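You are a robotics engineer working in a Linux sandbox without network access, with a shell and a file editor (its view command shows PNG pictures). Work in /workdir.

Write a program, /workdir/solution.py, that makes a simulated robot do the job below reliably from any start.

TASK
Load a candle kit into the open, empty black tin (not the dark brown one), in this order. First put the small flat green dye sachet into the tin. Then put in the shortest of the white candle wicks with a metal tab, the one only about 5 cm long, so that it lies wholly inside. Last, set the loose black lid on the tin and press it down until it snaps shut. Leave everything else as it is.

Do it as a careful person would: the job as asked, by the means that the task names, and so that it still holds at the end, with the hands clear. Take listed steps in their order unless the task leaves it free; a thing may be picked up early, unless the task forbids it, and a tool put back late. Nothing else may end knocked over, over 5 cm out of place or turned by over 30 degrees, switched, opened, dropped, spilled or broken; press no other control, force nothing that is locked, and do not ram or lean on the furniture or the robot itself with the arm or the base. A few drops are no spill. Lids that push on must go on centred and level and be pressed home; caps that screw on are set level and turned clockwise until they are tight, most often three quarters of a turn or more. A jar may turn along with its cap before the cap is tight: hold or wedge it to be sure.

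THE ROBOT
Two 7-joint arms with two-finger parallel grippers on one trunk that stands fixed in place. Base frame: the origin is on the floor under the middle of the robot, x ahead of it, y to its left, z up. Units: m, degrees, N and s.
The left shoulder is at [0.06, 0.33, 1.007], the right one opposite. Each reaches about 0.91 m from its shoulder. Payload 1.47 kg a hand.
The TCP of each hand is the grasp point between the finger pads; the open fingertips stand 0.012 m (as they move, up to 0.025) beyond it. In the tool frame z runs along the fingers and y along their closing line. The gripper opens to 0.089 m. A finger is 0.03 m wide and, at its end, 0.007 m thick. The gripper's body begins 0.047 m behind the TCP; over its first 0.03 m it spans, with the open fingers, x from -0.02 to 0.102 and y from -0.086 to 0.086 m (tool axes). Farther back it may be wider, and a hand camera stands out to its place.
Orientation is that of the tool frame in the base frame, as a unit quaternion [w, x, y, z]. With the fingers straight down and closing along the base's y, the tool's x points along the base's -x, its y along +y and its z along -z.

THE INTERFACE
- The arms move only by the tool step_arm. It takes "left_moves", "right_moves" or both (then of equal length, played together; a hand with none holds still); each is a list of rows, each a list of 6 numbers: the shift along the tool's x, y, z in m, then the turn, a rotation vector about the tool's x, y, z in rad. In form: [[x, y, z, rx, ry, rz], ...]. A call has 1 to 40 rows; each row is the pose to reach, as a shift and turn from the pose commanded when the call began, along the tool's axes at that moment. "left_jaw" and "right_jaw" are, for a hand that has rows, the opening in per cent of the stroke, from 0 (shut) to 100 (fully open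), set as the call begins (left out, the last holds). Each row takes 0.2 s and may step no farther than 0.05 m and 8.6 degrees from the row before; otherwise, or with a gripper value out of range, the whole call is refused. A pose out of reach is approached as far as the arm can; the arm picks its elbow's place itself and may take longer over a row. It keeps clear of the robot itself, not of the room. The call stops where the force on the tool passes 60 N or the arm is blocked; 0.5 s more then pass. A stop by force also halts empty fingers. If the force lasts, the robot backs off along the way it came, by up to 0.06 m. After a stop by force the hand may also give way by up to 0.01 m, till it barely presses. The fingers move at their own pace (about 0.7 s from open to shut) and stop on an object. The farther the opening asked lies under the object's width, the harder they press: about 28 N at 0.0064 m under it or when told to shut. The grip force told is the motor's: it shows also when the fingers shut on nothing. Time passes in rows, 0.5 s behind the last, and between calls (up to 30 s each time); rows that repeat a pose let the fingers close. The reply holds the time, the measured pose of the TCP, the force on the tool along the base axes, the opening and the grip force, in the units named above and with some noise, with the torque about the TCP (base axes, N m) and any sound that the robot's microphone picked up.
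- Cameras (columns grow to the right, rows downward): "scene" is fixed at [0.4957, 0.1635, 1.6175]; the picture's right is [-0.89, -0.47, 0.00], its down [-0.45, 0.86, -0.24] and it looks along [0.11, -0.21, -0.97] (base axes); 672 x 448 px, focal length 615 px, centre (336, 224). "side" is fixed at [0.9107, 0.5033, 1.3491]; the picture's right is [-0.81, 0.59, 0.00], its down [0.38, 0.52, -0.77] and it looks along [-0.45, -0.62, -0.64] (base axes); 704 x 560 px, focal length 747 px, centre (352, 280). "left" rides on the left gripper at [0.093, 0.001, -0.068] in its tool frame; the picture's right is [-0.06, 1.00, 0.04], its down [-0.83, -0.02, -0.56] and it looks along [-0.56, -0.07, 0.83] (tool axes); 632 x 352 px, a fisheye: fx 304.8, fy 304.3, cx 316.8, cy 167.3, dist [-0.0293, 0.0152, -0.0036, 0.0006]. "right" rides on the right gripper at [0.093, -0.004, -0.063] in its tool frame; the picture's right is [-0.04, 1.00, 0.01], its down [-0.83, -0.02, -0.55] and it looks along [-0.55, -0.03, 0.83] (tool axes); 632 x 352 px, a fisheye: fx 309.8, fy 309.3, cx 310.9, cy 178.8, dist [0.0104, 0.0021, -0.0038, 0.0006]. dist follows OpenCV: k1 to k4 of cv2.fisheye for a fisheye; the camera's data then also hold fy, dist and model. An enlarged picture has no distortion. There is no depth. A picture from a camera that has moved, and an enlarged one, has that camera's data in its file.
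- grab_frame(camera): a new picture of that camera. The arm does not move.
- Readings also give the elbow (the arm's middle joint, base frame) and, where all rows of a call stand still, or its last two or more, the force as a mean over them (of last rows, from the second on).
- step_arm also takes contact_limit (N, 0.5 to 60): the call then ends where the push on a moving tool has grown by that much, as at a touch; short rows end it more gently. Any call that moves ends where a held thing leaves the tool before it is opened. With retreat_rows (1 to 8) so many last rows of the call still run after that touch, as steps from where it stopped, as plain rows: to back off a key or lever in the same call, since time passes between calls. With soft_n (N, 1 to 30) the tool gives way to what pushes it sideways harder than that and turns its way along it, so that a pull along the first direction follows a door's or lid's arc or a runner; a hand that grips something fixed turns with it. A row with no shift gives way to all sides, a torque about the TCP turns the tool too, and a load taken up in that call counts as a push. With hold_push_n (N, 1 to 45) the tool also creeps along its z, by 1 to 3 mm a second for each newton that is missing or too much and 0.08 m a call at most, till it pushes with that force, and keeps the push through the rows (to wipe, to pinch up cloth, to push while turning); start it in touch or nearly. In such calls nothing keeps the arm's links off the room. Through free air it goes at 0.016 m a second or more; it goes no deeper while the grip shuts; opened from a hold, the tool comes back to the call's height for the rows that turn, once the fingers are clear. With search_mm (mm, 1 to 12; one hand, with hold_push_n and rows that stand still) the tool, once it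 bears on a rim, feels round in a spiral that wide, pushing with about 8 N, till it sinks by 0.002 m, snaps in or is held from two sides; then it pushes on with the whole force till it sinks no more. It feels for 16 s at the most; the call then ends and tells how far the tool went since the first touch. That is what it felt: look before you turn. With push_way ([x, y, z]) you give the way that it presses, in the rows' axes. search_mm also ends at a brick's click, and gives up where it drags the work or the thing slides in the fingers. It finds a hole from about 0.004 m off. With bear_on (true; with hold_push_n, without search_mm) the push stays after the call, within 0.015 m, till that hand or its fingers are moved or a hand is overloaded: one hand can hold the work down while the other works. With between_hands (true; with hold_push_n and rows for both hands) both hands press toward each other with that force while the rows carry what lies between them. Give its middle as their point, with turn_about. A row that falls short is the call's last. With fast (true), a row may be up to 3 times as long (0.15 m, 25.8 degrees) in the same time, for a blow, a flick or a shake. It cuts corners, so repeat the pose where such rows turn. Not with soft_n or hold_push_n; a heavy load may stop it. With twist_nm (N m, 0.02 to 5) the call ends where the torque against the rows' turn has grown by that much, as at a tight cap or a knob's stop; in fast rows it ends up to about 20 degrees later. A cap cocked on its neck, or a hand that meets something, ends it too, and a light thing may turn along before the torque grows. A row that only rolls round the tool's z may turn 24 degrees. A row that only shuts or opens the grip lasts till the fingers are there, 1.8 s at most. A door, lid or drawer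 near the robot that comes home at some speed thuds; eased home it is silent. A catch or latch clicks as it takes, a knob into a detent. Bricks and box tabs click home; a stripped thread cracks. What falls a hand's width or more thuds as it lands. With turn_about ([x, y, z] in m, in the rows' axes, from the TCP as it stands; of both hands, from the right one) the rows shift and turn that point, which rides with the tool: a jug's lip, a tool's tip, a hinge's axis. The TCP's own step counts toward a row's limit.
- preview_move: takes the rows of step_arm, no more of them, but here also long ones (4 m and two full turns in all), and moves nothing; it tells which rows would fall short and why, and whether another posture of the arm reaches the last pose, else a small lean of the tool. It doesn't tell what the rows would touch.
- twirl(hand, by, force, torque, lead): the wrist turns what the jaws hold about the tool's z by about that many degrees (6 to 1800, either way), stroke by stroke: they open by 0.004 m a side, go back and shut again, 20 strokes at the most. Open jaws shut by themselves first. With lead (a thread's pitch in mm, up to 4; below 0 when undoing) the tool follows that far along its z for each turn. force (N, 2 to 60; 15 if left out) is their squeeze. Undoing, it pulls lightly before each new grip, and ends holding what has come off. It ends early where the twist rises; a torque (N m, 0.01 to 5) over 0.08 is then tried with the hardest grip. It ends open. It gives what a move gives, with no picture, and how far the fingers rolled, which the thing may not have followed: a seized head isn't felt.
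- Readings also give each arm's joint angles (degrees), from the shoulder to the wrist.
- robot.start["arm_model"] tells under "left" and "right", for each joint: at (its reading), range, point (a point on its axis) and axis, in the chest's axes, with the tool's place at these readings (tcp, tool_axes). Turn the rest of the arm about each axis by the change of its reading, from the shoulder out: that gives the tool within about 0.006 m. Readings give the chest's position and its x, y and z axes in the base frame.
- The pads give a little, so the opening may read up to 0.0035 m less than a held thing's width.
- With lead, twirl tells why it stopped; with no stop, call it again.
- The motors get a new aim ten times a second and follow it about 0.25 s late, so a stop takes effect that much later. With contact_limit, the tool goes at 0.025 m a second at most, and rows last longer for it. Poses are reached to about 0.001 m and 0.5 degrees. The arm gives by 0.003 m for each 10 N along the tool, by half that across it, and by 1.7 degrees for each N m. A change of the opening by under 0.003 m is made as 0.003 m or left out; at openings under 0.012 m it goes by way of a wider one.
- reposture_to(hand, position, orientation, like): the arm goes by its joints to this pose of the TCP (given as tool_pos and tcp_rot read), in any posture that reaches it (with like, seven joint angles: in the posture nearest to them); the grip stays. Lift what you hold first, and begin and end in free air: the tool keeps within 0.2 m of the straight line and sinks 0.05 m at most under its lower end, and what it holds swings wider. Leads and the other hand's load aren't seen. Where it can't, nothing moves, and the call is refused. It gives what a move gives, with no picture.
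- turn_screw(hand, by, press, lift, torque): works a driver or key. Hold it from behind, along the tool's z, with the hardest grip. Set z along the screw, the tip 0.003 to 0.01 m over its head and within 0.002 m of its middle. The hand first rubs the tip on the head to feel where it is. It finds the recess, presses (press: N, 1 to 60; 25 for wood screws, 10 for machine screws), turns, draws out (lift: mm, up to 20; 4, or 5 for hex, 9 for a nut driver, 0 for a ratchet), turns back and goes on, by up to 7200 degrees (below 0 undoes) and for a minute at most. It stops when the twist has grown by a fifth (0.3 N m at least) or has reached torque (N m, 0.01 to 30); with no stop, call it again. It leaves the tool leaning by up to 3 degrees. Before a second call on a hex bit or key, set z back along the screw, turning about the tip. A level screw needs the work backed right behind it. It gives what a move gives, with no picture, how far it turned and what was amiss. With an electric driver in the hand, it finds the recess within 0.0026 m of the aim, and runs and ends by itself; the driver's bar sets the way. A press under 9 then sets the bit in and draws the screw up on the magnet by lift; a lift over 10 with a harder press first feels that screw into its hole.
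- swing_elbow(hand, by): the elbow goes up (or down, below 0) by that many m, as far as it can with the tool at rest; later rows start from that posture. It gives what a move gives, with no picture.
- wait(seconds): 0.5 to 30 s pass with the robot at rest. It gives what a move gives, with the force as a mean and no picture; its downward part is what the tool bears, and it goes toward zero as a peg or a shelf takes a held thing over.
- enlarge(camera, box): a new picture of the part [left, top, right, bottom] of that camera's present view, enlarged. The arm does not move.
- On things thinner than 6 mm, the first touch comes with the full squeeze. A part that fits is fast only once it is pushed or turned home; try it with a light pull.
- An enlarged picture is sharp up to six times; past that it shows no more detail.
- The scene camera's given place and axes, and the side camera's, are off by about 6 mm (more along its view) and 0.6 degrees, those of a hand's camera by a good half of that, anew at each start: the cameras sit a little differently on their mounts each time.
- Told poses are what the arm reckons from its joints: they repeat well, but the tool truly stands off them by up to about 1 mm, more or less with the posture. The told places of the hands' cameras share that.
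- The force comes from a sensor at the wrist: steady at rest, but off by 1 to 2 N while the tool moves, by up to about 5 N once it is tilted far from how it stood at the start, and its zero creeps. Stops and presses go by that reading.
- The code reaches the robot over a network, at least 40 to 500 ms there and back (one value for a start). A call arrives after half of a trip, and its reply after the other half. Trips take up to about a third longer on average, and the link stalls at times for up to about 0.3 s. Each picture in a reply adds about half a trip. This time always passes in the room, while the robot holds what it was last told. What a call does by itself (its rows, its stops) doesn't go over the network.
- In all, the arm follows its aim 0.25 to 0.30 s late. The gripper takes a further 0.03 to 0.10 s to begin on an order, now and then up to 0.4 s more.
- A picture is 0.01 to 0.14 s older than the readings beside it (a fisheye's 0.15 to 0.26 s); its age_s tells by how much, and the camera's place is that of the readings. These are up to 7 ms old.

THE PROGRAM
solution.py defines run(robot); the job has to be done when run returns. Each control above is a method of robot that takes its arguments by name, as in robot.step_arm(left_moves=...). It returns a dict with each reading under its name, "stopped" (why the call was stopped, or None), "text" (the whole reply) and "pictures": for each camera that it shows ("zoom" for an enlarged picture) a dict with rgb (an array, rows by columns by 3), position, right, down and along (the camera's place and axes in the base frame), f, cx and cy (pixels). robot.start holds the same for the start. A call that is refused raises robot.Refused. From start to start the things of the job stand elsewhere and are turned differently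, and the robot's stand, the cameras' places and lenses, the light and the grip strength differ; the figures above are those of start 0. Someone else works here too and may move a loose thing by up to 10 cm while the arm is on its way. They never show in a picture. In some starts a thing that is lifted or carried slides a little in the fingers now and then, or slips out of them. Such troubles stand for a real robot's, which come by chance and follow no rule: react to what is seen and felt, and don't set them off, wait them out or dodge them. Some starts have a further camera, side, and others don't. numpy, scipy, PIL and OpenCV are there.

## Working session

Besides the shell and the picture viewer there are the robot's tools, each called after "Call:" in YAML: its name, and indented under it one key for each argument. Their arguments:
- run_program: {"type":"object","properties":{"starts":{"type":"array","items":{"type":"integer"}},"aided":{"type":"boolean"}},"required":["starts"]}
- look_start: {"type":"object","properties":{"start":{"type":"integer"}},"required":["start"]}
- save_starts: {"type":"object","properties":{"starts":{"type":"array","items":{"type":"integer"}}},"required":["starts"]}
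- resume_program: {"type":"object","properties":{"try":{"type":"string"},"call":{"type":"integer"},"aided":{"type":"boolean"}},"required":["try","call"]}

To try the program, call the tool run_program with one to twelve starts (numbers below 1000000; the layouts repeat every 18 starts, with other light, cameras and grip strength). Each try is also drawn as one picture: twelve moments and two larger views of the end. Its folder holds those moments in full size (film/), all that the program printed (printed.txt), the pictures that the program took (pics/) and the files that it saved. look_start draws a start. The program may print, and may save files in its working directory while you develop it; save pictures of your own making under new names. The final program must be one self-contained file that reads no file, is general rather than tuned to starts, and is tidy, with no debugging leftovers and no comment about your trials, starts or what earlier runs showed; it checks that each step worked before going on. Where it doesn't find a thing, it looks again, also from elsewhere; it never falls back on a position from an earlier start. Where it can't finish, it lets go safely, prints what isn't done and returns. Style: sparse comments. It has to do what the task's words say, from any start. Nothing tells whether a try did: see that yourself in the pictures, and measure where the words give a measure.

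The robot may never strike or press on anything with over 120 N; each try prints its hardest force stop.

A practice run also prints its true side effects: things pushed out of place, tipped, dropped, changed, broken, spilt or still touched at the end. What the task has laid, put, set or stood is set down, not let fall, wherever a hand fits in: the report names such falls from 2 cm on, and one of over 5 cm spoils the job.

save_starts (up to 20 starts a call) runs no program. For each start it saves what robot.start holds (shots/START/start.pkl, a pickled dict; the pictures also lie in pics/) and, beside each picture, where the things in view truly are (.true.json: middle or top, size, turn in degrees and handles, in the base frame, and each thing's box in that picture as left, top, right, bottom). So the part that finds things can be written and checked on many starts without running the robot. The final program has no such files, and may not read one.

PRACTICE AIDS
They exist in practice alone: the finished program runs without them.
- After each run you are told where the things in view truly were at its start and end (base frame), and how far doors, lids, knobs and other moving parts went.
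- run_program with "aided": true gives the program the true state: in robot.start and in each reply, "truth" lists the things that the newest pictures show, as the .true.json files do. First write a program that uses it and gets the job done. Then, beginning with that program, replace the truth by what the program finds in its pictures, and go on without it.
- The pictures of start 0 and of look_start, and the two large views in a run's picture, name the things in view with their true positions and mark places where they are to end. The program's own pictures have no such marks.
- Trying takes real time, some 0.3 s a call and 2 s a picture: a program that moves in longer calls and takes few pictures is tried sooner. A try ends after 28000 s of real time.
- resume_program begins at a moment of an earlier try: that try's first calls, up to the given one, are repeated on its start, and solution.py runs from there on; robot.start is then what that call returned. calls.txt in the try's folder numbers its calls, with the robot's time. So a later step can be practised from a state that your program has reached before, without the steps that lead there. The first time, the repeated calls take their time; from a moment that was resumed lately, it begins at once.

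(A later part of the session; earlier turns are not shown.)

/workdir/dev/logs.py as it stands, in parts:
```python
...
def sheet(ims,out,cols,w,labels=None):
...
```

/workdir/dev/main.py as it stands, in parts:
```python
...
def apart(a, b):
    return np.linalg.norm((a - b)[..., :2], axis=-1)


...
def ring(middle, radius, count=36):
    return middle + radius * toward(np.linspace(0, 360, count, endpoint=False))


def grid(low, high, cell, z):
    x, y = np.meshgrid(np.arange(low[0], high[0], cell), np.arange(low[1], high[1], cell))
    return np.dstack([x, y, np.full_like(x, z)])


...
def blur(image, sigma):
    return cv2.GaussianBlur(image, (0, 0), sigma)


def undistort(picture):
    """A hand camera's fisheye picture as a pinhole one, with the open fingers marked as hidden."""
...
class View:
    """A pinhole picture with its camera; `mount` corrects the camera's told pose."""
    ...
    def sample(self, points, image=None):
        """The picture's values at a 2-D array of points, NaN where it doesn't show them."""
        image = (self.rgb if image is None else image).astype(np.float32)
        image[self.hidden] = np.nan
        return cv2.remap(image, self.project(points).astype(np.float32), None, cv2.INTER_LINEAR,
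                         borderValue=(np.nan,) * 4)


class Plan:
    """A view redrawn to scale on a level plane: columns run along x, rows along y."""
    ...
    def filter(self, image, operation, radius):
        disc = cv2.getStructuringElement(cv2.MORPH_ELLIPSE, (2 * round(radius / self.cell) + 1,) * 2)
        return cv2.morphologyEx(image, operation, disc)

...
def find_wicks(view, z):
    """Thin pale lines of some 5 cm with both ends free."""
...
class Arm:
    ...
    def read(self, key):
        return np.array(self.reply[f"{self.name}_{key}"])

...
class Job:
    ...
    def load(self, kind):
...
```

Call:
run_program:
  starts: [72,73,74,75,76,77,78,79,84,85]

```text
start 72: the program ran to its end; ended at 411 s after 190 calls; force stops 0; side effects: none; picture: runs/027_start72/film.png
truly, at the start (base frame, m): green dye sachet middle [0.754, 0.102, 0.721], turned -76.0 degrees; black tin middle [0.584, 0.111, 0.738], turned -15.0 degrees; very short tabbed candle wick middle [0.631, -0.064, 0.724], turned 131.0 degrees; dark blue rag middle [0.699, -0.179, 0.727], its own corners [[0.607, -0.13, 0.723], [0.651, -0.11, 0.724], [0.792, -0.174, 0.723], [0.764, -0.132, 0.723]], 55% lying open; scale unit key middle [0.638, 0.307, 0.742], slid to -0.0 (shut 0.0, open 0.001); scale tare key middle [0.637, 0.327, 0.742], slid to -0.0 (shut 0.0, open 0.001); scale power key middle [0.637, 0.346, 0.742], slid to -0.0 (shut 0.0, open 0.001); black tin lid middle [0.79, -0.058, 0.726], turned -145.0 degrees; waxy gold tin middle [0.854, -0.194, 0.74], turned -134.0 degrees; white paper serviette middle [0.711, 0.222, 0.722], its own corners [[0.642, 0.245, 0.721], [0.649, 0.253, 0.721], [0.769, 0.266, 0.722], [0.76, 0.271, 0.721]], 53%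 lying open; probe sheath middle [0.88, -0.114, 0.727], turned 102.0 degrees; white kitchen scale middle [0.713, 0.363, 0.737], turned -89.0 degrees
truly, at the end (base frame, m): green dye sachet middle [0.579, 0.119, 0.725], turned -115.0 degrees; black tin middle [0.581, 0.119, 0.738], turned -17.0 degrees; very short tabbed candle wick middle [0.582, 0.118, 0.732], turned 155.0 degrees; scale power key middle [0.637, 0.346, 0.742], slid to -0.0 (shut 0.0, open 0.001); scale tare key middle [0.637, 0.327, 0.742], slid to -0.0 (shut 0.0, open 0.001); scale unit key middle [0.638, 0.307, 0.742], slid to -0.0 (shut 0.0, open 0.001); black tin lid middle [0.581, 0.119, 0.752], turned 131.0 degrees; white kitchen scale middle [0.713, 0.363, 0.737], turned -89.0 degrees
truly, parts that move: scale unit key slides from 0 (shut) to 1 (open) mm: -0 at the start, -0 to -0 on the way, -0 at the end; scale tare key slides from 0 (shut) to 1 (open) mm: -0 at the start, -0 to -0 on the way, -0 at the end; scale power key slides from 0 (shut) to 1 (open) mm: -0 at the start, -0 to -0 on the way, -0 at the end; lighter button slides from 0 (shut) to 4 (open) mm: -0 at the start, -0 to -0 on the way, -0 at the end; thermometer power key slides from 0 (shut) to 1 (open) mm: -0 at the start, -0 to -0 on the way, -0 at the end; thermometer unit key slides from 0 (shut) to 1 (open) mm: -0 at the start, -0 to -0 on the way, -0 at the end
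The sachet and the wick are in the tin, and its lid has snapped shut.
calls 191 picks 5 lineups 1 presses 1 tucks 0 drags 0

start 73: the program ran to its end; ended at 255 s after 131 calls; force stops 0; side effects: none; picture: runs/027_start73/film.png
truly, at the start (base frame, m): green dye sachet middle [0.685, -0.086, 0.706], turned 53.0 degrees; black tin middle [0.618, 0.0, 0.722], turned 108.0 degrees; very short tabbed candle wick middle [0.644, 0.109, 0.708], turned -51.0 degrees; scale unit key middle [0.639, 0.28, 0.726], slid to -0.0 (shut 0.0, open 0.001); scale tare key middle [0.635, 0.299, 0.726], slid to -0.0 (shut 0.0, open 0.001); scale power key middle [0.631, 0.317, 0.726], slid to -0.0 (shut 0.0, open 0.001); white paper serviette middle [0.717, 0.2, 0.707], its own corners [[0.648, 0.221, 0.705], [0.655, 0.228, 0.706], [0.774, 0.245, 0.706], [0.765, 0.249, 0.706]], 53% lying open; white kitchen scale middle [0.701, 0.348, 0.722], turned -78.0 degrees; wick sticker middle [0.805, 0.189, 0.705], turned -90.0 degrees; dark blue rag middle [0.714, -0.198, 0.712], its own corners [[0.622, -0.151, 0.707], [0.665, -0.13, 0.708], [0.806, -0.191, 0.707], [0.777, -0.15, 0.707]], 55% lying open; wooden craft stick middle [0.876, 0.151, 0.764], turned -140.0 degrees; wooden craft stick middle [0.864, 0.074, 0.761], turned -129.0 degrees; wooden craft stick middle [0.886, 0.122, 0.762], turned 147.0 degrees; purple wax bowl middle [0.889, 0.104, 0.733], turned -17.0 degrees
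truly, at the end (base frame, m): green dye sachet middle [0.612, 0.005, 0.71], turned 121.0 degrees; black tin middle [0.614, 0.001, 0.722], turned 109.0 degrees; very short tabbed candle wick middle [0.614, -0.002, 0.713], turned -31.0 degrees; scale power key middle [0.631, 0.317, 0.726], slid to -0.0 (shut 0.0, open 0.001); scale tare key middle [0.635, 0.299, 0.726], slid to -0.0 (shut 0.0, open 0.001); scale unit key middle [0.639, 0.28, 0.726], slid to -0.0 (shut 0.0, open 0.001); white kitchen scale middle [0.701, 0.348, 0.722], turned -78.0 degrees
truly, parts that move: scale unit key slides from 0 (shut) to 1 (open) mm: -0 at the start, -0 to -0 on the way, -0 at the end; scale tare key slides from 0 (shut) to 1 (open) mm: -0 at the start, -0 to -0 on the way, -0 at the end; scale power key slides from 0 (shut) to 1 (open) mm: -0 at the start, -0 to -0 on the way, -0 at the end; lighter button slides from 0 (shut) to 4 (open) mm: -0 at the start, -0 to -0 on the way, -0 at the end; thermometer power key slides from 0 (shut) to 1 (open) mm: -0 at the start, -0 to -0 on the way, -0 at the end; thermometer unit key slides from 0 (shut) to 1 (open) mm: -0 at the start, -0 to -0 on the way, -0 at the end
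The sachet and the wick are in the tin, and its lid has snapped shut.
calls 132 picks 3 lineups 1 presses 1 tucks 0 drags 0

start 74: the program ran to its end; ended at 260 s after 134 calls; force stops 0; side effects: none; picture: runs/027_start74/film.png
truly, at the start (base frame, m): green dye sachet middle [0.684, -0.02, 0.768], turned 29.0 degrees; black tin middle [0.665, -0.13, 0.785], turned 48.0 degrees; very short tabbed candle wick middle [0.622, 0.077, 0.77], turned 2.0 degrees; scale unit key middle [0.719, 0.274, 0.79], slid to -0.0 (shut 0.0, open 0.001); scale tare key middle [0.718, 0.294, 0.79], slid to -0.0 (shut 0.0, open 0.001); scale power key middle [0.718, 0.315, 0.79], slid to -0.0 (shut 0.0, open 0.001); white paper serviette middle [0.774, 0.137, 0.769], its own corners [[0.702, 0.166, 0.767], [0.71, 0.173, 0.767], [0.839, 0.179, 0.768], [0.83, 0.186, 0.768]], 53% lying open; dark blue rag middle [0.734, -0.289, 0.774], its own corners [[0.64, -0.231, 0.769], [0.687, -0.212, 0.771], [0.833, -0.29, 0.769], [0.806, -0.243, 0.769]], 55% lying open
truly, at the end (base frame, m): green dye sachet middle [0.664, -0.132, 0.772], turned 17.0 degrees; black tin middle [0.662, -0.131, 0.785], turned 46.0 degrees; very short tabbed candle wick middle [0.665, -0.132, 0.775], turned 10.0 degrees; scale power key middle [0.718, 0.315, 0.79], slid to -0.0 (shut 0.0, open 0.001); scale tare key middle [0.718, 0.294, 0.79], slid to -0.0 (shut 0.0, open 0.001); scale unit key middle [0.719, 0.274, 0.79], slid to -0.0 (shut 0.0, open 0.001)
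truly, parts that move: scale unit key slides from 0 (shut) to 1 (open) mm: -0 at the start, -0 to -0 on the way, -0 at the end; scale tare key slides from 0 (shut) to 1 (open) mm: -0 at the start, -0 to -0 on the way, -0 at the end; scale power key slides from 0 (shut) to 1 (open) mm: -0 at the start, -0 to -0 on the way, -0 at the end; thermometer unit key slides from 0 (shut) to 1 (open) mm: -0 at the start, -0 to -0 on the way, -0 at the end; thermometer power key slides from 0 (shut) to 1 (open) mm: -0 at the start, -0 to -0 on the way, -0 at the end; lighter button slides from 0 (shut) to 4 (open) mm: -0 at the start, -0 to -0 on the way, -0 at the end
The sachet and the wick are in the tin, and its lid has snapped shut.
calls 135 picks 4 lineups 1 presses 1 tucks 0 drags 0

start 75: the program ran to its end; ended at 183 s after 91 calls; force stops 0; side effects: none; picture: runs/027_start75/film.png
truly, at the start (base frame, m): green dye sachet middle [0.645, -0.024, 0.692], turned -54.0 degrees; black tin middle [0.565, -0.063, 0.708], turned 107.0 degrees; very short tabbed candle wick middle [0.559, 0.025, 0.694], turned 28.0 degrees; scale unit key middle [0.595, 0.299, 0.712], slid to -0.0 (shut 0.0, open 0.001); scale tare key middle [0.595, 0.318, 0.712], slid to -0.0 (shut 0.0, open 0.001); scale power key middle [0.596, 0.337, 0.712], slid to -0.0 (shut 0.0, open 0.001); white paper serviette middle [0.674, 0.207, 0.693], its own corners [[0.606, 0.229, 0.691], [0.613, 0.236, 0.692], [0.73, 0.249, 0.692], [0.721, 0.254, 0.692]], 53% lying open; white kitchen scale middle [0.669, 0.35, 0.707], turned -91.0 degrees; dark blue rag middle [0.663, -0.182, 0.697], its own corners [[0.574, -0.135, 0.693], [0.616, -0.115, 0.694], [0.752, -0.177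, 0.693], [0.725, -0.136, 0.693]], 55% lying open; wick sticker middle [0.769, 0.192, 0.691], turned -136.0 degrees; wooden craft stick middle [0.828, 0.155, 0.749], turned -141.0 degrees; wooden craft stick middle [0.815, 0.08, 0.745], turned -130.0 degrees; wooden craft stick middle [0.837, 0.127, 0.747], turned 145.0 degrees; black tin lid middle [0.746, -0.065, 0.696], turned -123.0 degrees
truly, at the end (base frame, m): green dye sachet middle [0.564, -0.065, 0.696], turned -62.0 degrees; black tin middle [0.564, -0.064, 0.708], turned 107.0 degrees; very short tabbed candle wick middle [0.568, -0.065, 0.698], turned 27.0 degrees; scale power key middle [0.596, 0.337, 0.712], slid to -0.0 (shut 0.0, open 0.001); scale tare key middle [0.595, 0.318, 0.712], slid to -0.0 (shut 0.0, open 0.001); scale unit key middle [0.595, 0.299, 0.712], slid to -0.0 (shut 0.0, open 0.001); white kitchen scale middle [0.669, 0.35, 0.707], turned -91.0 degrees; crumpled tissue middle [0.632, 0.608, 0.703]
truly, parts that move: scale unit key slides from 0 (shut) to 1 (open) mm: -0 at the start, -0 to -0 on the way, -0 at the end; scale tare key slides from 0 (shut) to 1 (open) mm: -0 at the start, -0 to -0 on the way, -0 at the end; scale power key slides from 0 (shut) to 1 (open) mm: -0 at the start, -0 to -0 on the way, -0 at the end; thermometer power key slides from 0 (shut) to 1 (open) mm: -0 at the start, -0 to -0 on the way, -0 at the end; thermometer unit key slides from 0 (shut) to 1 (open) mm: -0 at the start, -0 to -0 on the way, -0 at the end; lighter button slides from 0 (shut) to 4 (open) mm: -0 at the start, -0 to -0 on the way, -0 at the end
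The sachet and the wick are in the tin, and its lid has snapped shut.
calls 92 picks 3 lineups 1 presses 0 tucks 0 drags 0

start 76: the program ran to its end; ended at 219 s after 111 calls; force stops 0; side effects: none; picture: runs/027_start76/film.png
truly, at the start (base frame, m): green dye sachet middle [0.649, -0.047, 0.694], turned 17.0 degrees; black tin middle [0.611, 0.065, 0.709], turned -68.0 degrees; very short tabbed candle wick middle [0.632, -0.095, 0.696], turned -3.0 degrees; scale unit key middle [0.642, 0.248, 0.713], slid to -0.0 (shut 0.0, open 0.001); scale tare key middle [0.641, 0.267, 0.713], slid to -0.0 (shut 0.0, open 0.001); scale power key middle [0.64, 0.286, 0.713], slid to -0.0 (shut 0.0, open 0.001); dark blue rag middle [0.715, -0.218, 0.699], its own corners [[0.628, -0.169, 0.695], [0.67, -0.15, 0.696], [0.804, -0.215, 0.695], [0.778, -0.174, 0.695]], 55% lying open; white paper serviette middle [0.736, 0.166, 0.695], its own corners [[0.67, 0.19, 0.693], [0.677, 0.196, 0.693], [0.792, 0.207, 0.694], [0.784, 0.212, 0.694]], 53% lying open; white kitchen scale middle [0.712, 0.303, 0.709], turned -88.0 degrees
truly, at the end (base frame, m): green dye sachet middle [0.615, 0.063, 0.697], turned -55.0 degrees; black tin middle [0.613, 0.065, 0.709], turned -71.0 degrees; very short tabbed candle wick middle [0.618, 0.063, 0.7], turned 29.0 degrees; scale power key middle [0.64, 0.286, 0.713], slid to -0.0 (shut 0.0, open 0.001); scale tare key middle [0.641, 0.267, 0.713], slid to -0.0 (shut 0.0, open 0.001); scale unit key middle [0.642, 0.248, 0.713], slid to -0.0 (shut 0.0, open 0.001)
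truly, parts that move: scale unit key slides from 0 (shut) to 1 (open) mm: -0 at the start, -0 to -0 on the way, -0 at the end; scale tare key slides from 0 (shut) to 1 (open) mm: -0 at the start, -0 to -0 on the way, -0 at the end; scale power key slides from 0 (shut) to 1 (open) mm: -0 at the start, -0 to -0 on the way, -0 at the end; thermometer power key slides from 0 (shut) to 1 (open) mm: -0 at the start, -0 to -0 on the way, -0 at the end; thermometer unit key slides from 0 (shut) to 1 (open) mm: -0 at the start, -0 to -0 on the way, -0 at the end; lighter button slides from 0 (shut) to 4 (open) mm: -0 at the start, -0 to -0 on the way, -0 at the end
The sachet and the wick are in the tin, and its lid has snapped shut.
calls 112 picks 3 lineups 1 presses 1 tucks 0 drags 0

start 77: the program ran to its end; ended at 238 s after 133 calls; force stops 0; side effects: none; picture: runs/027_start77/film.png
truly, at the start (base frame, m): green dye sachet middle [0.622, 0.064, 0.678], turned -63.0 degrees; black tin middle [0.583, -0.041, 0.693], turned 41.0 degrees; very short tabbed candle wick middle [0.646, 0.109, 0.68], turned 81.0 degrees; dark blue rag middle [0.68, -0.267, 0.683], its own corners [[0.598, -0.21, 0.679], [0.641, -0.196, 0.68], [0.767, -0.272, 0.679], [0.745, -0.229, 0.679]], 55% lying open; black tin lid middle [0.774, -0.163, 0.682], turned -90.0 degrees; waxy gold tin middle [0.828, -0.291, 0.696], turned -128.0 degrees; scale power key middle [0.671, 0.247, 0.697], slid to -0.0 (shut 0.0, open 0.001); scale tare key middle [0.676, 0.229, 0.697], slid to -0.0 (shut 0.0, open 0.001); scale unit key middle [0.682, 0.212, 0.697], slid to -0.0 (shut 0.0, open 0.001); probe sheath middle [0.857, -0.224, 0.683], turned 89.0 degrees; probe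 thermometer middle [0.859, -0.168, 0.683], turned 114.0 degrees
truly, at the end (base frame, m): green dye sachet middle [0.583, -0.042, 0.681], turned -59.0 degrees; black tin middle [0.583, -0.042, 0.693], turned 42.0 degrees; very short tabbed candle wick middle [0.583, -0.039, 0.684], turned 142.0 degrees; dark blue rag middle [0.68, -0.267, 0.683], its own corners [[0.598, -0.21, 0.679], [0.641, -0.196, 0.68], [0.767, -0.272, 0.679], [0.745, -0.229, 0.679]], 55% lying open
truly, parts that move: scale power key slides from 0 (shut) to 1 (open) mm: -0 at the start, -0 to -0 on the way, -0 at the end; scale tare key slides from 0 (shut) to 1 (open) mm: -0 at the start, -0 to -0 on the way, -0 at the end; scale unit key slides from 0 (shut) to 1 (open) mm: -0 at the start, -0 to -0 on the way, -0 at the end; thermometer power key slides from 0 (shut) to 1 (open) mm: -0 at the start, -0 to -0 on the way, -0 at the end; thermometer unit key slides from 0 (shut) to 1 (open) mm: -0 at the start, -0 to -0 on the way, -0 at the end
The sachet and the wick are in the tin, and its lid has snapped shut.
calls 134 picks 3 lineups 1 presses 1 tucks 0 drags 0

start 78: the program ran to its end; ended at 240 s after 105 calls; force stops 0; side effects: none; picture: runs/027_start78/film.png
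truly, at the start (base frame, m): green dye sachet middle [0.532, 0.024, 0.68], turned 109.0 degrees; black tin middle [0.564, -0.059, 0.696], turned 28.0 degrees; very short tabbed candle wick middle [0.629, 0.009, 0.683], turned 0.0 degrees; dark blue rag middle [0.63, -0.239, 0.686], its own corners [[0.55, -0.181, 0.682], [0.593, -0.168, 0.683], [0.718, -0.246, 0.682], [0.697, -0.203, 0.682]], 55% lying open; black tin lid middle [0.729, -0.128, 0.685], turned -109.0 degrees; waxy gold tin middle [0.777, -0.271, 0.698], turned -131.0 degrees; scale unit key middle [0.621, 0.284, 0.7], slid to -0.0 (shut 0.0, open 0.001); scale tare key middle [0.626, 0.302, 0.7], slid to -0.0 (shut 0.0, open 0.001); probe sheath middle [0.808, -0.2, 0.686], turned 88.0 degrees; scale power key middle [0.631, 0.32, 0.7], slid to -0.0 (shut 0.0, open 0.001); white paper serviette middle [0.69, 0.137, 0.681], its own corners [[0.628, 0.167, 0.68], [0.635, 0.173, 0.68], [0.751, 0.172, 0.681], [0.743, 0.177, 0.68]], 53% lying open; gold tin lid middle [0.87, -0.224, 0.716], turned -113.0 degrees; probe thermometer middle [0.812, -0.144, 0.686], turned 113.0 degrees; shut gold tin middle [0.87, -0.224, 0.7], turned -113.0 degrees; copper tin lid middle [0.852, -0.161, 0.687], turned -99.0 degrees; lighter button middle [0.844, -0.113, 0.684], slid to -0.0 (shut 0.0, open 0.004)
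truly, at the end (base frame, m): green dye sachet middle [0.562, -0.063, 0.684], turned 117.0 degrees; black tin middle [0.562, -0.062, 0.696], turned 27.0 degrees; very short tabbed candle wick middle [0.567, -0.064, 0.687], turned 27.0 degrees; scale power key middle [0.631, 0.32, 0.7], slid to -0.0 (shut 0.0, open 0.001); scale tare key middle [0.626, 0.302, 0.7], slid to -0.0 (shut 0.0, open 0.001); scale unit key middle [0.621, 0.284, 0.7], slid to -0.0 (shut 0.0, open 0.001); dark blue rag middle [0.63, -0.239, 0.686], its own corners [[0.55, -0.181, 0.682], [0.593, -0.168, 0.683], [0.718, -0.246, 0.682], [0.697, -0.203, 0.682]], 55% lying open; white kitchen scale middle [0.704, 0.313, 0.696], turned -107.0 degrees; black tin lid middle [0.562, -0.062, 0.709], turned -36.0 degrees
truly, parts that move: scale unit key slides from 0 (shut) to 1 (open) mm: -0 at the start, -0 to -0 on the way, -0 at the end; scale tare key slides from 0 (shut) to 1 (open) mm: -0 at the start, -0 to -0 on the way, -0 at the end; scale power key slides from 0 (shut) to 1 (open) mm: -0 at the start, -0 to -0 on the way, -0 at the end; lighter button slides from 0 (shut) to 4 (open) mm: -0 at the start, -0 to -0 on the way, -0 at the end; thermometer power key slides from 0 (shut) to 1 (open) mm: -0 at the start, -0 to -0 on the way, -0 at the end; thermometer unit key slides from 0 (shut) to 1 (open) mm: -0 at the start, -0 to -0 on the way, -0 at the end
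The sachet and the wick are in the tin, and its lid has snapped shut.
calls 106 picks 3 lineups 1 presses 1 tucks 0 drags 0

start 79: the program ran to its end; ended at 263 s after 140 calls; force stops 0; side effects: none; picture: runs/027_start79/film.png
truly, at the start (base frame, m): green dye sachet middle [0.711, 0.171, 0.723], turned -12.0 degrees; black tin middle [0.615, 0.136, 0.739], turned 81.0 degrees; very short tabbed candle wick middle [0.595, 0.057, 0.725], turned 110.0 degrees; scale unit key middle [0.613, 0.377, 0.743], slid to -0.0 (shut 0.0, open 0.001); scale tare key middle [0.617, 0.396, 0.743], slid to -0.0 (shut 0.0, open 0.001); scale power key middle [0.622, 0.415, 0.743], slid to -0.0 (shut 0.0, open 0.001); white paper serviette middle [0.72, 0.259, 0.724], its own corners [[0.65, 0.28, 0.722], [0.657, 0.287, 0.723], [0.777, 0.304, 0.723], [0.768, 0.309, 0.723]], 53% lying open; dark blue rag middle [0.719, -0.143, 0.729], its own corners [[0.626, -0.096, 0.724], [0.669, -0.075, 0.725], [0.811, -0.136, 0.724], [0.782, -0.094, 0.724]], 55% lying open; white kitchen scale middle [0.699, 0.411, 0.739], turned -104.0 degrees; wick sticker middle [0.806, 0.252, 0.722], turned -116.0 degrees; black tin lid middle [0.791, -0.012, 0.728], turned -122.0 degrees
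truly, at the end (base frame, m): green dye sachet middle [0.617, 0.135, 0.727], turned -19.0 degrees; black tin middle [0.614, 0.136, 0.739], turned 82.0 degrees; very short tabbed candle wick middle [0.614, 0.139, 0.73], turned 159.0 degrees; scale unit key middle [0.613, 0.377, 0.743], slid to -0.0 (shut 0.0, open 0.001); scale tare key middle [0.617, 0.396, 0.743], slid to -0.0 (shut 0.0, open 0.001); scale power key middle [0.622, 0.415, 0.743], slid to -0.0 (shut 0.0, open 0.001); white kitchen scale middle [0.699, 0.411, 0.739], turned -104.0 degrees; black tin lid middle [0.614, 0.136, 0.753], turned 159.0 degrees
truly, parts that move: scale unit key slides from 0 (shut) to 1 (open) mm: -0 at the start, -0 to -0 on the way, -0 at the end; scale tare key slides from 0 (shut) to 1 (open) mm: -0 at the start, -0 to -0 on the way, -0 at the end; scale power key slides from 0 (shut) to 1 (open) mm: -0 at the start, -0 to -0 on the way, -0 at the end; thermometer unit key slides from 0 (shut) to 1 (open) mm: -0 at the start, -0 to -0 on the way, -0 at the end; lighter button slides from 0 (shut) to 4 (open) mm: -0 at the start, -0 to -0 on the way, -0 at the end; thermometer power key slides from 0 (shut) to 1 (open) mm: -0 at the start, -0 to -0 on the way, -0 at the end
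The sachet and the wick are in the tin, and its lid has snapped shut.
calls 141 picks 4 lineups 1 presses 1 tucks 0 drags 0

start 84: the program ran to its end; ended at 204 s after 110 calls; force stops 0; side effects: none; picture: runs/027_start84/film.png
truly, at the start (base frame, m): green dye sachet middle [0.589, -0.055, 0.762], turned -121.0 degrees; black tin middle [0.752, 0.004, 0.779], turned -113.0 degrees; very short tabbed candle wick middle [0.601, -0.133, 0.764], turned -62.0 degrees; dark blue rag middle [0.728, -0.231, 0.768], its own corners [[0.63, -0.179, 0.763], [0.676, -0.158, 0.765], [0.826, -0.226, 0.763], [0.796, -0.181, 0.763]], 55% lying open
truly, at the end (base frame, m): green dye sachet middle [0.751, 0.003, 0.766], turned -66.0 degrees; black tin middle [0.751, 0.003, 0.779], turned -114.0 degrees; very short tabbed candle wick middle [0.753, 0.002, 0.769], turned 20.0 degrees; scale power key middle [0.616, 0.344, 0.784], slid to -0.0 (shut 0.0, open 0.001); scale tare key middle [0.615, 0.323, 0.784], slid to -0.0 (shut 0.0, open 0.001); scale unit key middle [0.615, 0.303, 0.784], slid to -0.0 (shut 0.0, open 0.001)
truly, parts that move: scale power key slides from 0 (shut) to 1 (open) mm: -0 at the start, -0 to -0 on the way, -0 at the end; scale tare key slides from 0 (shut) to 1 (open) mm: -0 at the start, -0 to -0 on the way, -0 at the end; scale unit key slides from 0 (shut) to 1 (open) mm: -0 at the start, -0 to -0 on the way, -0 at the end; thermometer power key slides from 0 (shut) to 1 (open) mm: -0 at the start, -0 to -0 on the way, -0 at the end; thermometer unit key slides from 0 (shut) to 1 (open) mm: -0 at the start, -0 to -0 on the way, -0 at the end; lighter button slides from 0 (shut) to 4 (open) mm: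 -0 at the start, -0 to -0 on the way, -0 at the end
The sachet and the wick are in the tin, and its lid has snapped shut.
calls 111 picks 3 lineups 1 presses 1 tucks 0 drags 0

start 85: the program ran to its end; ended at 204 s after 116 calls; force stops 0; side effects: none; picture: runs/027_start85/film.png
truly, at the start (base frame, m): green dye sachet middle [0.694, -0.347, 0.789], turned -18.0 degrees; black tin middle [0.622, -0.574, 0.807], turned 151.0 degrees; very short tabbed candle wick middle [0.461, -0.406, 0.791], turned -97.0 degrees; scale power key middle [0.526, -0.138, 0.811], slid to -0.0 (shut 0.0, open 0.001); scale tare key middle [0.514, -0.155, 0.811], slid to -0.0 (shut 0.0, open 0.001); crumpled tissue middle [0.574, 0.084, 0.801]; scale unit key middle [0.502, -0.173, 0.811], slid to -0.0 (shut 0.0, open 0.001); white kitchen scale middle [0.603, -0.171, 0.806], turned -125.0 degrees; white paper serviette middle [0.599, -0.367, 0.79], its own corners [[0.525, -0.339, 0.788], [0.533, -0.331, 0.789], [0.665, -0.322, 0.789], [0.655, -0.316, 0.789]], 53% lying open
truly, at the end (base frame, m): green dye sachet middle [0.622, -0.573, 0.793], turned -114.0 degrees; black tin middle [0.622, -0.574, 0.807], turned 151.0 degrees; very short tabbed candle wick middle [0.461, -0.406, 0.791], turned -97.0 degrees; white paper serviette middle [0.599, -0.367, 0.79], its own corners [[0.525, -0.339, 0.788], [0.532, -0.332, 0.789], [0.664, -0.322, 0.789], [0.655, -0.316, 0.789]], 53% lying open; wax crumb middle [0.601, -0.452, 0.789], turned 66.0 degrees; scale unit key middle [0.502, -0.173, 0.811], slid to -0.0 (shut 0.0, open 0.001); sponge middle [0.641, 0.485, 0.805]; scale tare key middle [0.514, -0.155, 0.811], slid to -0.0 (shut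 0.0, open 0.001); teaspoon middle [0.564, 0.618, 0.796], turned -67.0 degrees; scale power key middle [0.526, -0.138, 0.811], slid to -0.0 (shut 0.0, open 0.001); white kitchen scale middle [0.603, -0.171, 0.806], turned -125.0 degrees; wick sticker middle [0.692, -0.385, 0.788], turned -122.0 degrees; wooden craft stick middle [0.75, -0.516, 0.849], turned -133.0 degrees; wooden craft stick middle [0.77, -0.433, 0.852], turned -144.0 degrees; crumpled tissue middle [0.574, 0.084, 0.801]
truly, parts that move: scale power key slides from 0 (shut) to 1 (open) mm: -0 at the start, -0 to -0 on the way, -0 at the end; scale tare key slides from 0 (shut) to 1 (open) mm: -0 at the start, -0 to -0 on the way, -0 at the end; scale unit key slides from 0 (shut) to 1 (open) mm: -0 at the start, -0 to -0 on the way, -0 at the end; lighter button slides from 0 (shut) to 4 (open) mm: -0 at the start, -0 to -0 on the way, -0 at the end; thermometer power key slides from 0 (shut) to 1 (open) mm: -0 at the start, -0 to -0 on the way, -0 at the end; thermometer unit key slides from 0 (shut) to 1 (open) mm: -0 at the start, -0 to -0 on the way, -0 at the end
Stopped, as the wick would not go into the tin. Not done: put the short wick into the tin; set the lid on the tin; press the lid shut.
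calls 117 picks 9 lineups 0 presses 0 tucks 0 drags 8
```

```bash
cd /workdir; grep -vE '=fit' runs/027_start85/trace.txt | awk '/locate  wick/{f=1} f' | cut -c1-170 | head -40; grep -vE '^ *[0-9]* *\. |=fit' runs/027_start85/trace.txt | head -20 | cut -c1-150
```

```text
 42 locate  wick
 42  inspect  <wick [ 0.9144 -0.3301  0.7879] d40.3 s1.86 y96>
 43   . r <[ 0.8633 -0.3351  0.9161] y0 t28> e[-0.1 -0.1  0.1] F[ 0.4 -0.4  0.3] w88.4/0.0  
 45   . r <[ 0.8542 -0.362   0.9161] y-2 t28> e[ 0.3 -0.2  0.3] F[ 0.2 -0.5  0.2] w88.4/0.0  
 46  =inspect  -> <wick [ 0.9395 -0.3581  0.7879] d44.2 s1.90 y69>
 46 =locate  -> <wick [ 0.9395 -0.3581  0.7879] d44.2 s1.90 y69>
 46 pick  <wick [ 0.9395 -0.3581  0.7879] d44.2 s1.90 y69> 0
 46  drag_clear  <wick [ 0.9395 -0.3581  0.7879] d44.2 s1.90 y69>
 47   . r <[ 0.9343 -0.3549  0.897 ] y-32 t45> e[-19.4  -1.8   4.6] F[ 0.5 -0.5  0.3] w0.0/22.9  STOP 
 48   . r <[ 0.9343 -0.3549  0.811 ] y-32 t45> e[-17.8  -2.   72.1] F[ 0.6 -0.6  0.4] w0.0/23.3  STOP 
 49   . r <[ 0.9165 -0.3569  0.8811] y-27 t42> e[-0.3  0.   0.4] F[ 0.5 -0.5  0.5] w0.0/22.7  
 50   . r <[ 0.8815 -0.3569  0.8811] y-27 t42> e[-0.1 -0.3 -0.3] F[ 0.5 -0.3  0.3] w0.0/22.8  
 51   . r <[ 0.8815 -0.3569  0.8871] y-27 t42> e[0.1 0.  0.6] F[ 0.5 -0.5  0.1] w0.0/22.7  
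 52   . r <[ 0.8696 -0.3509  0.902 ] y-27 t42> e[ 0.  -0.3 -0.5] F[ 0.3 -0.5 -0.1] w0.0/22.6  
 52 =pick  -> False
 52 locate  wick
 52  inspect  <wick [ 0.9395 -0.3581  0.7879] d44.2 s1.90 y69>
 53   . r <[ 0.8696 -0.3509  0.9161] y-27 t42> e[ 0.2 -0.1  0.2] F[ 0.4 -0.5  0.3] w88.8/0.1  
 54   . r <[ 0.8582 -0.3604  0.9161] y-2 t28> e[0.1 0.2 0.5] F[-0.1 -0.3  0.2] w88.8/0.0  
 55  =inspect  -> <wick [ 0.9361 -0.3638  0.7879] d42.0 s1.31 y66>
 55 =locate  -> <wick [ 0.9361 -0.3638  0.7879] d42.0 s1.31 y66>
 55 pick  <wick [ 0.9361 -0.3638  0.7879] d42.0 s1.31 y66> 1
 55  drag_clear  <wick [ 0.9361 -0.3638  0.7879] d42.0 s1.31 y66>
 56   . r <[ 0.931  -0.3606  0.8964] y-32 t45> e[-15.5   0.6   4.4] F[ 0.4 -0.7  0.5] w0.0/23.3  STOP 
 57   . r <[ 0.931  -0.3606  0.8104] y-32 t45> e[-13.5  -0.2  67.8] F[ 0.4 -0.4  0.5] w0.0/22.7  STOP 
 58   . r <[ 0.9175 -0.3608  0.8762] y-28 t43> e[ 0.  -0.1 -0.3] F[ 0.4 -0.4  0.2] w0.0/22.2  
 59   . r <[ 0.8825 -0.3608  0.8762] y-28 t43> e[-0.1  0.5  0.1] F[ 0.3 -0.6  0.4] w0.0/22.7  
 60   . r <[ 0.8825 -0.3608  0.8822] y-28 t43> e[0.2 0.2 0.1] F[ 0.5 -0.5 -0.1] w0.0/22.6  
 61   . r <[ 0.8704 -0.3545  0.8969] y-28 t43> e[ 0.3  0.3 -0.5] F[ 0.5 -0.6 -0.1] w0.0/22.2  
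 61 =pick  -> False
 61 locate  wick
 61  inspect  <wick [ 0.9361 -0.3638  0.7879] d42.0 s1.31 y66>
 62   . r <[ 0.8704 -0.3545  0.9161] y-28 t43> e[ 0.2  0.3 -0. ] F[ 0.4 -0.7  0.2] w88.8/0.1  
 63   . r <[ 0.8549 -0.3655  0.9161] y-2 t28> e[-0.6  0.7 -0. ] F[ 0.1 -0.4  0. ] w88.8/0.1  
 64  =inspect  -> <wick [ 0.9398 -0.3581  0.7879] d61.3 s1.46 y69>
 64 =locate  -> <wick [ 0.9398 -0.3581  0.7879] d61.3 s1.46 y69>
 64 pick  <wick [ 0.9398 -0.3581  0.7879] d61.3 s1.46 y69> 2
 64  drag_clear  <wick [ 0.9398 -0.3581  0.7879] d61.3 s1.46 y69>
 65   . r <[ 0.9346 -0.3549  0.9013] y-32 t45> e[-20.1  -2.2   3. ] F[ 0.8 -0.8  0.3] w0.0/22.8  STOP 
 66   . r <[ 0.9346 -0.3549  0.8153] y-32 t45> e[-18.5  -2.3  71.4] F[ 0.6 -0.5  0.4] w0.0/22.8  STOP 
  3 survey  [[ 0.64   -0.678   0.7512]
 [ 0.604  -0.576   0.7512]
 [ 0.6809 -0.3382  0.7512]
 21  set_table  0.7892000000000001
 21 locate  tin
 21  inspect  <tin [ 0.6235 -0.574   0.7892] d68.0 s3.83 y0>
 23   is_as_tall  <tin [ 0.6224 -0.5747  0.7892] d68.5 s1.00 y0>
 25   =is_as_tall  -> True
 25  =inspect  -> <tin [ 0.6224 -0.5747  0.7892] d68.5 s1.00 y0>
 25 =locate  -> <tin [ 0.6224 -0.5747  0.7892] d68.5 s1.00 y0>
 25 locate  sachet
 25  inspect  <sachet [ 0.695  -0.3478  0.7892] d34.9 s0.21 y162>
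 27  =inspect  -> <sachet [ 0.6946 -0.3476  0.7892] d35.3 s0.07 y162>
 27 =locate  -> <sachet [ 0.6946 -0.3476  0.7892] d35.3 s0.07 y162>
 27 pick  <sachet [ 0.6946 -0.3476  0.7892] d35.3 s0.07 y162> 0
 27  reach_for  <G <[ 0.6958 -0.3439  0.817 ] y72 t18> o44 c1.0>
 30   set_table  0.7879282058482433
 30  =reach_for  -> True
 30  pinch  <G <[ 0.6958 -0.3439  0.8157] y72 t18> o44 c1.0> 0
 32  =pinch  -> True
```

View /workdir/runs/027_start85/film.png

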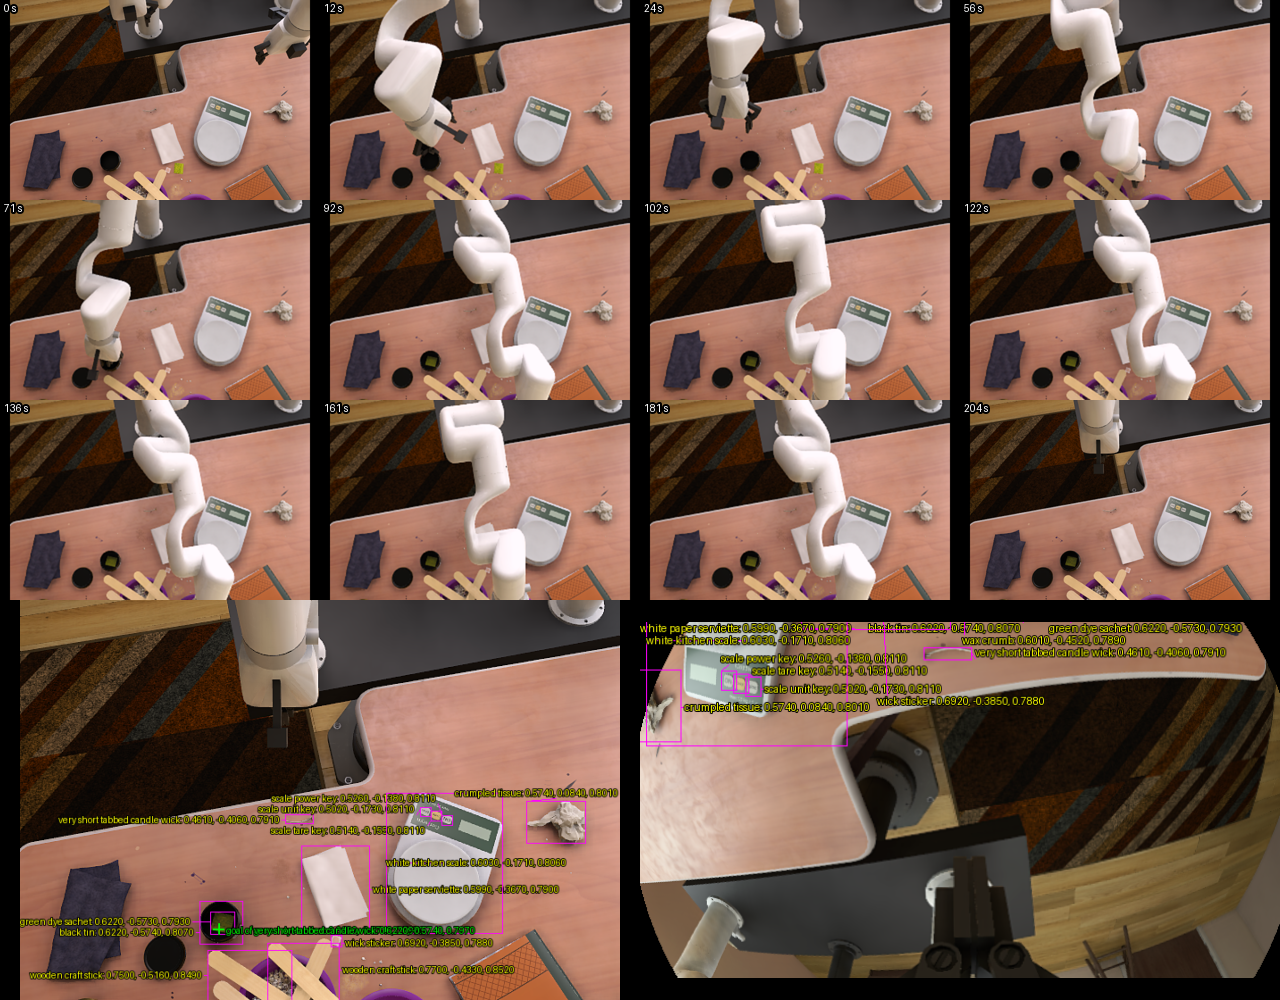

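```bash
cd /workdir; cat > /tmp/w1.py <<'E'
import sys,glob,re; sys.path[:0]=['/workdir/dev']
from logs import *
import main as S, pickle
ims=[];lab=[];D=[]
for run in sorted(glob.glob('runs/01[67]_*')+glob.glob('runs/02[57]_*')):
    run=run[5:]; tr=open(f'runs/{run}/trace.txt').read()
    hits=re.findall(r'^ *(\d+) +=inspect  -> <wick \[([^\]]*)\] d([0-9.]+) s([0-9.]+) y(-?\d+)',tr,re.M)
    if not hits: continue
    L=load(run)
    for c,p,d,s,y in hits[:3]:
        e=L[int(c)]; v=S.View(e['pic']); p=np.array(p.split(),float)
        pts=S.grid(p-0.05,p+0.05,0.0004,p[2]+0.003)
        ims.append(np.nan_to_num(v.sample(pts))); lab.append(f'{run[9:]} d{d} s{s}')
        D.append((run,e['pic'],p,float(d),float(s),float(y)))
pickle.dump(D,open('/tmp/wk.pkl','wb'))
sheet(ims,'m1.png',7,220,lab); print(len(ims))
E
python /tmp/w1.py
```

```text
34
```

View /workdir/pics/m1.png

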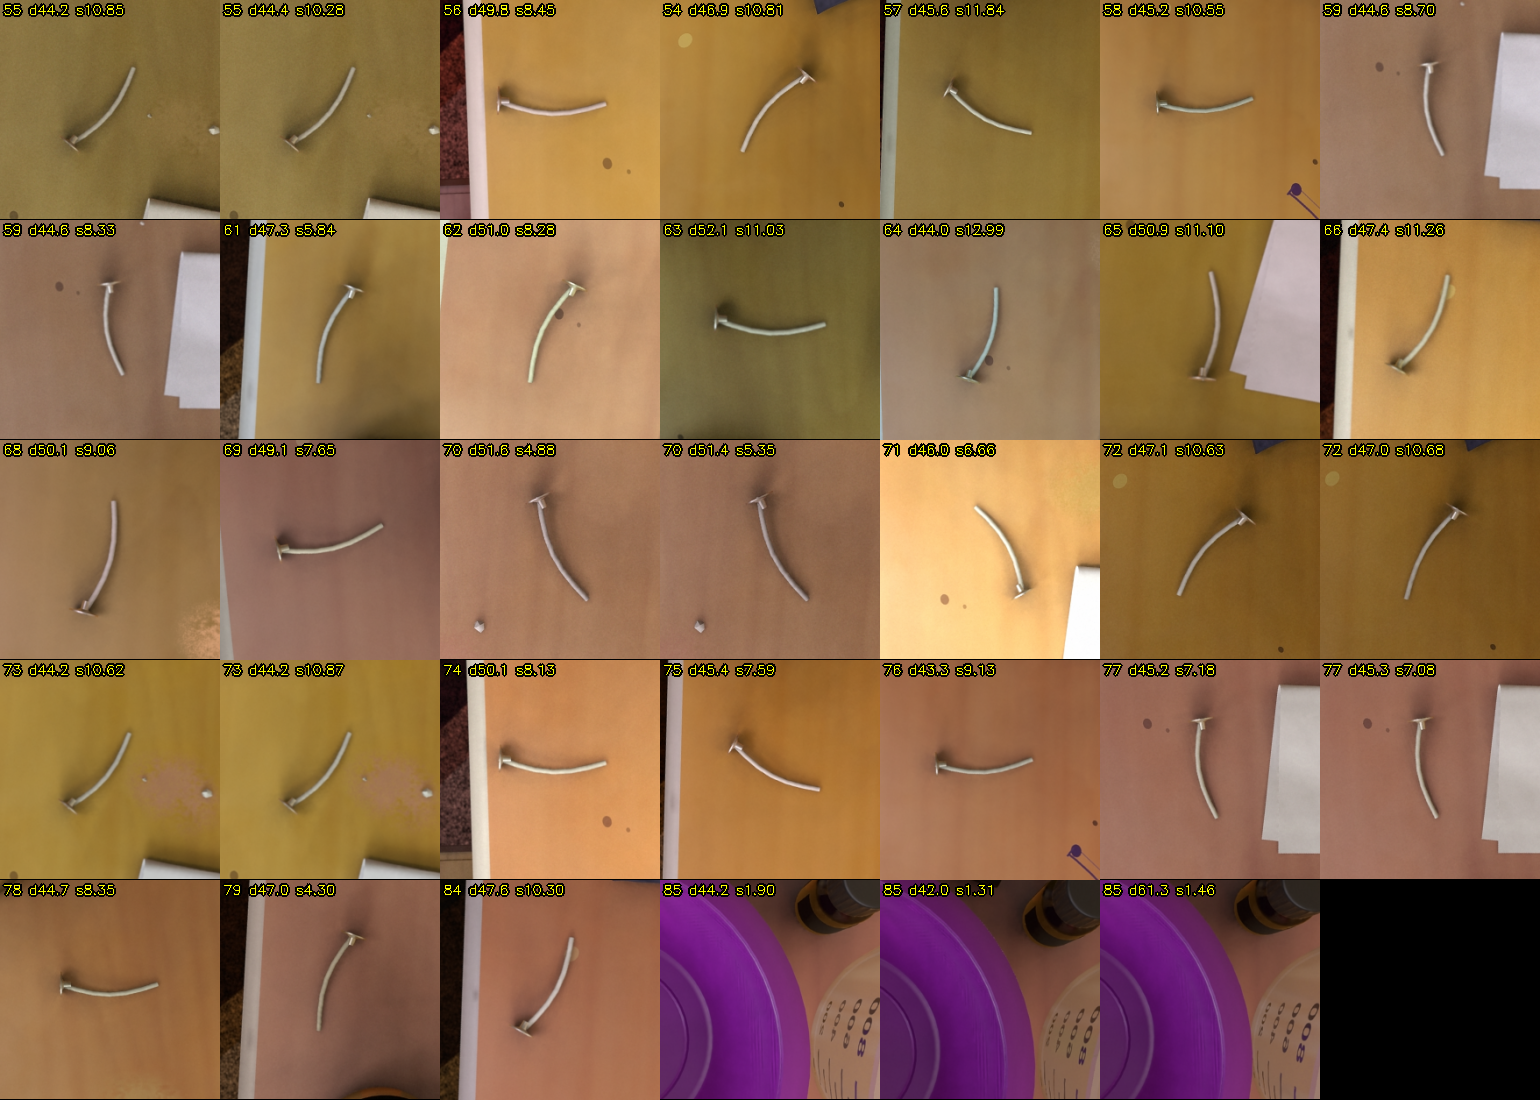

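```bash
cd /workdir; cat > /tmp/w2.py <<'E'
import sys,glob,re; sys.path[:0]=['/workdir/dev']
from logs import *
import main as S, pickle
np.set_printoptions(precision=3,suppress=True)
for run,w in (('025_start67',[0.408,-0.46,0.788]),('027_start85',[0.461,-0.406,0.788])):
  w=np.array(w)
  for i,e in enumerate(load(run)):
    if e['call']=='grab_frame':
        cam=e['kw']['camera']; v=S.View(S.undistort(e['pic']) if cam in('left','right') else e['pic'])
        vis=np.isfinite(v.sample(S.ring(w,0.025)[None])).all()
        f=S.find_wicks(v,0.788)
        print(run[4:],i,cam,v.pos,'visible' if vis else '-',[(('*' if S.apart(t.pos,w)<0.03 else '')+f'{t.score:.1f}') for t in f])
print()
for run,pic,p,d,s,y in pickle.load(open('/tmp/wk.pkl','rb')):
    v=S.View(pic); plan=S.Plan(v,p[2]+0.003)
    rgb=np.log(S.blur(plan.rgb, max(0.0004 / plan.cell, 1.1)) + 30)
    ridge = plan.filter(rgb[..., 1:].min(2) - 0.6 * rgb[..., 0], cv2.MORPH_TOPHAT, 0.0035)
    r,c=np.indices(ridge.shape); m=np.hypot(plan.low[0]+c*plan.cell-p[0],plan.low[1]+r*plan.cell-p[1])<0.015
    m&=ridge>0.6*ridge[m].max(); col=np.median(plan.rgb[m],0)
    print(run[9:],col.round(),round(col.min()/col.max(),2),end=' | ')
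E
python /tmp/w2.py
```

```text
start67 3 scene [ 0.566 -0.321  1.811] visible ['0.9', '0.5', '0.3', '0.3']
start67 5 right [ 0.727 -0.524  1.119] visible ['2.0', '0.7', '*0.3']
start67 8 right [ 0.757 -0.557  1.119] - ['2.1', '0.3']
start67 11 right [ 0.655 -0.589  1.119] - ['1.4']
start67 14 right [ 0.774 -0.641  1.12 ] - ['2.1', '0.6', '0.5', '0.4']
start67 17 right [ 0.7   -0.685  1.119] - ['1.9', '0.5', '0.3']
start67 20 right [ 0.656 -0.686  1.119] - ['0.9']
start67 28 scene [ 0.566 -0.321  1.811] visible ['1.0', '0.5', '0.4', '0.4']
start67 41 side [ 0.838 -0.967  1.441] visible ['1.6', '0.5', '0.3']
start67 56 right [ 0.545 -0.686  1.117] - []
start67 67 right [ 0.725 -0.686  1.116] - ['1.0']
start67 74 right [ 0.546 -0.486  1.118] visible ['*2.5']
start67 91 right [ 0.727 -0.487  1.117] - ['0.4', '0.3', '0.3', '0.3']
start67 100 right [ 0.545 -0.886  1.116] - ['0.8']
start67 102 right [ 0.702 -0.868  1.115] - ['1.4']
start67 105 scene [ 0.566 -0.321  1.811] visible ['1.1', '0.5', '0.5', '0.3']
start67 118 side [ 0.838 -0.967  1.441] visible ['0.7', '0.7', '0.6', '0.3']
start85 3 scene [ 0.789 -0.431  1.75 ] visible ['*1.7']
start85 5 right [ 0.639 -0.441  1.111] visible []
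start85 8 right [ 0.631 -0.458  1.111] - ['0.8', '0.3']
start85 11 right [ 0.533 -0.499  1.111] - []
start85 14 right [ 0.655 -0.541  1.111] - ['1.0']
start85 17 right [ 0.585 -0.591  1.111] - []
start85 20 right [ 0.578 -0.609  1.111] - []

55 [161. 152. 132.] 0.82 | 55 [169. 159. 138.] 0.82 | 56 [213. 189. 177.] 0.83 | 54 [191. 178. 163.] 0.85 | 57 [182. 178. 157.] 0.87 | 58 [161. 160. 141.] 0.87 | 59 [189. 181. 174.] 0.92 | 59 [180. 171. 166.] 0.92 | 61 [169. 170. 163.] 0.96 | 62 [212. 217. 183.] 0.85 | 63 [160. 163. 144.] 0.88 | 64 [159. 177. 174.] 0.89 | 65 [157. 141. 126.] 0.8 | 66 [195. 187. 161.] 0.83 | 68 [178. 159. 155.] 0.88 | 69 [184. 175. 154.] 0.84 | 70 [181. 164. 161.] 0.89 | 70 [165. 150. 147.] 0.89 | 71 [248. 241. 220.] 0.89 | 72 [161. 150. 138.] 0.86 | 72 [155. 144. 133.] 0.86 | 73 [161. 155. 139.] 0.86 | 73 [167. 160. 143.] 0.86 | 74 [224. 211. 188.] 0.84 | 75 [207. 185. 173.] 0.84 | 76 [171. 162. 147.] 0.86 | 77 [185. 173. 159.] 0.86 | 77 [187. 175. 160.] 0.86 | 78 [171. 164. 141.] 0.82 | 79 [159. 145. 123.] 0.77 | 84 [191. 177. 170.] 0.89 | 85 [139.  78. 152.] 0.51 | 85 [118.  63. 131.] 0.48 | 85 [123.  69. 136.] 0.51 | 
```

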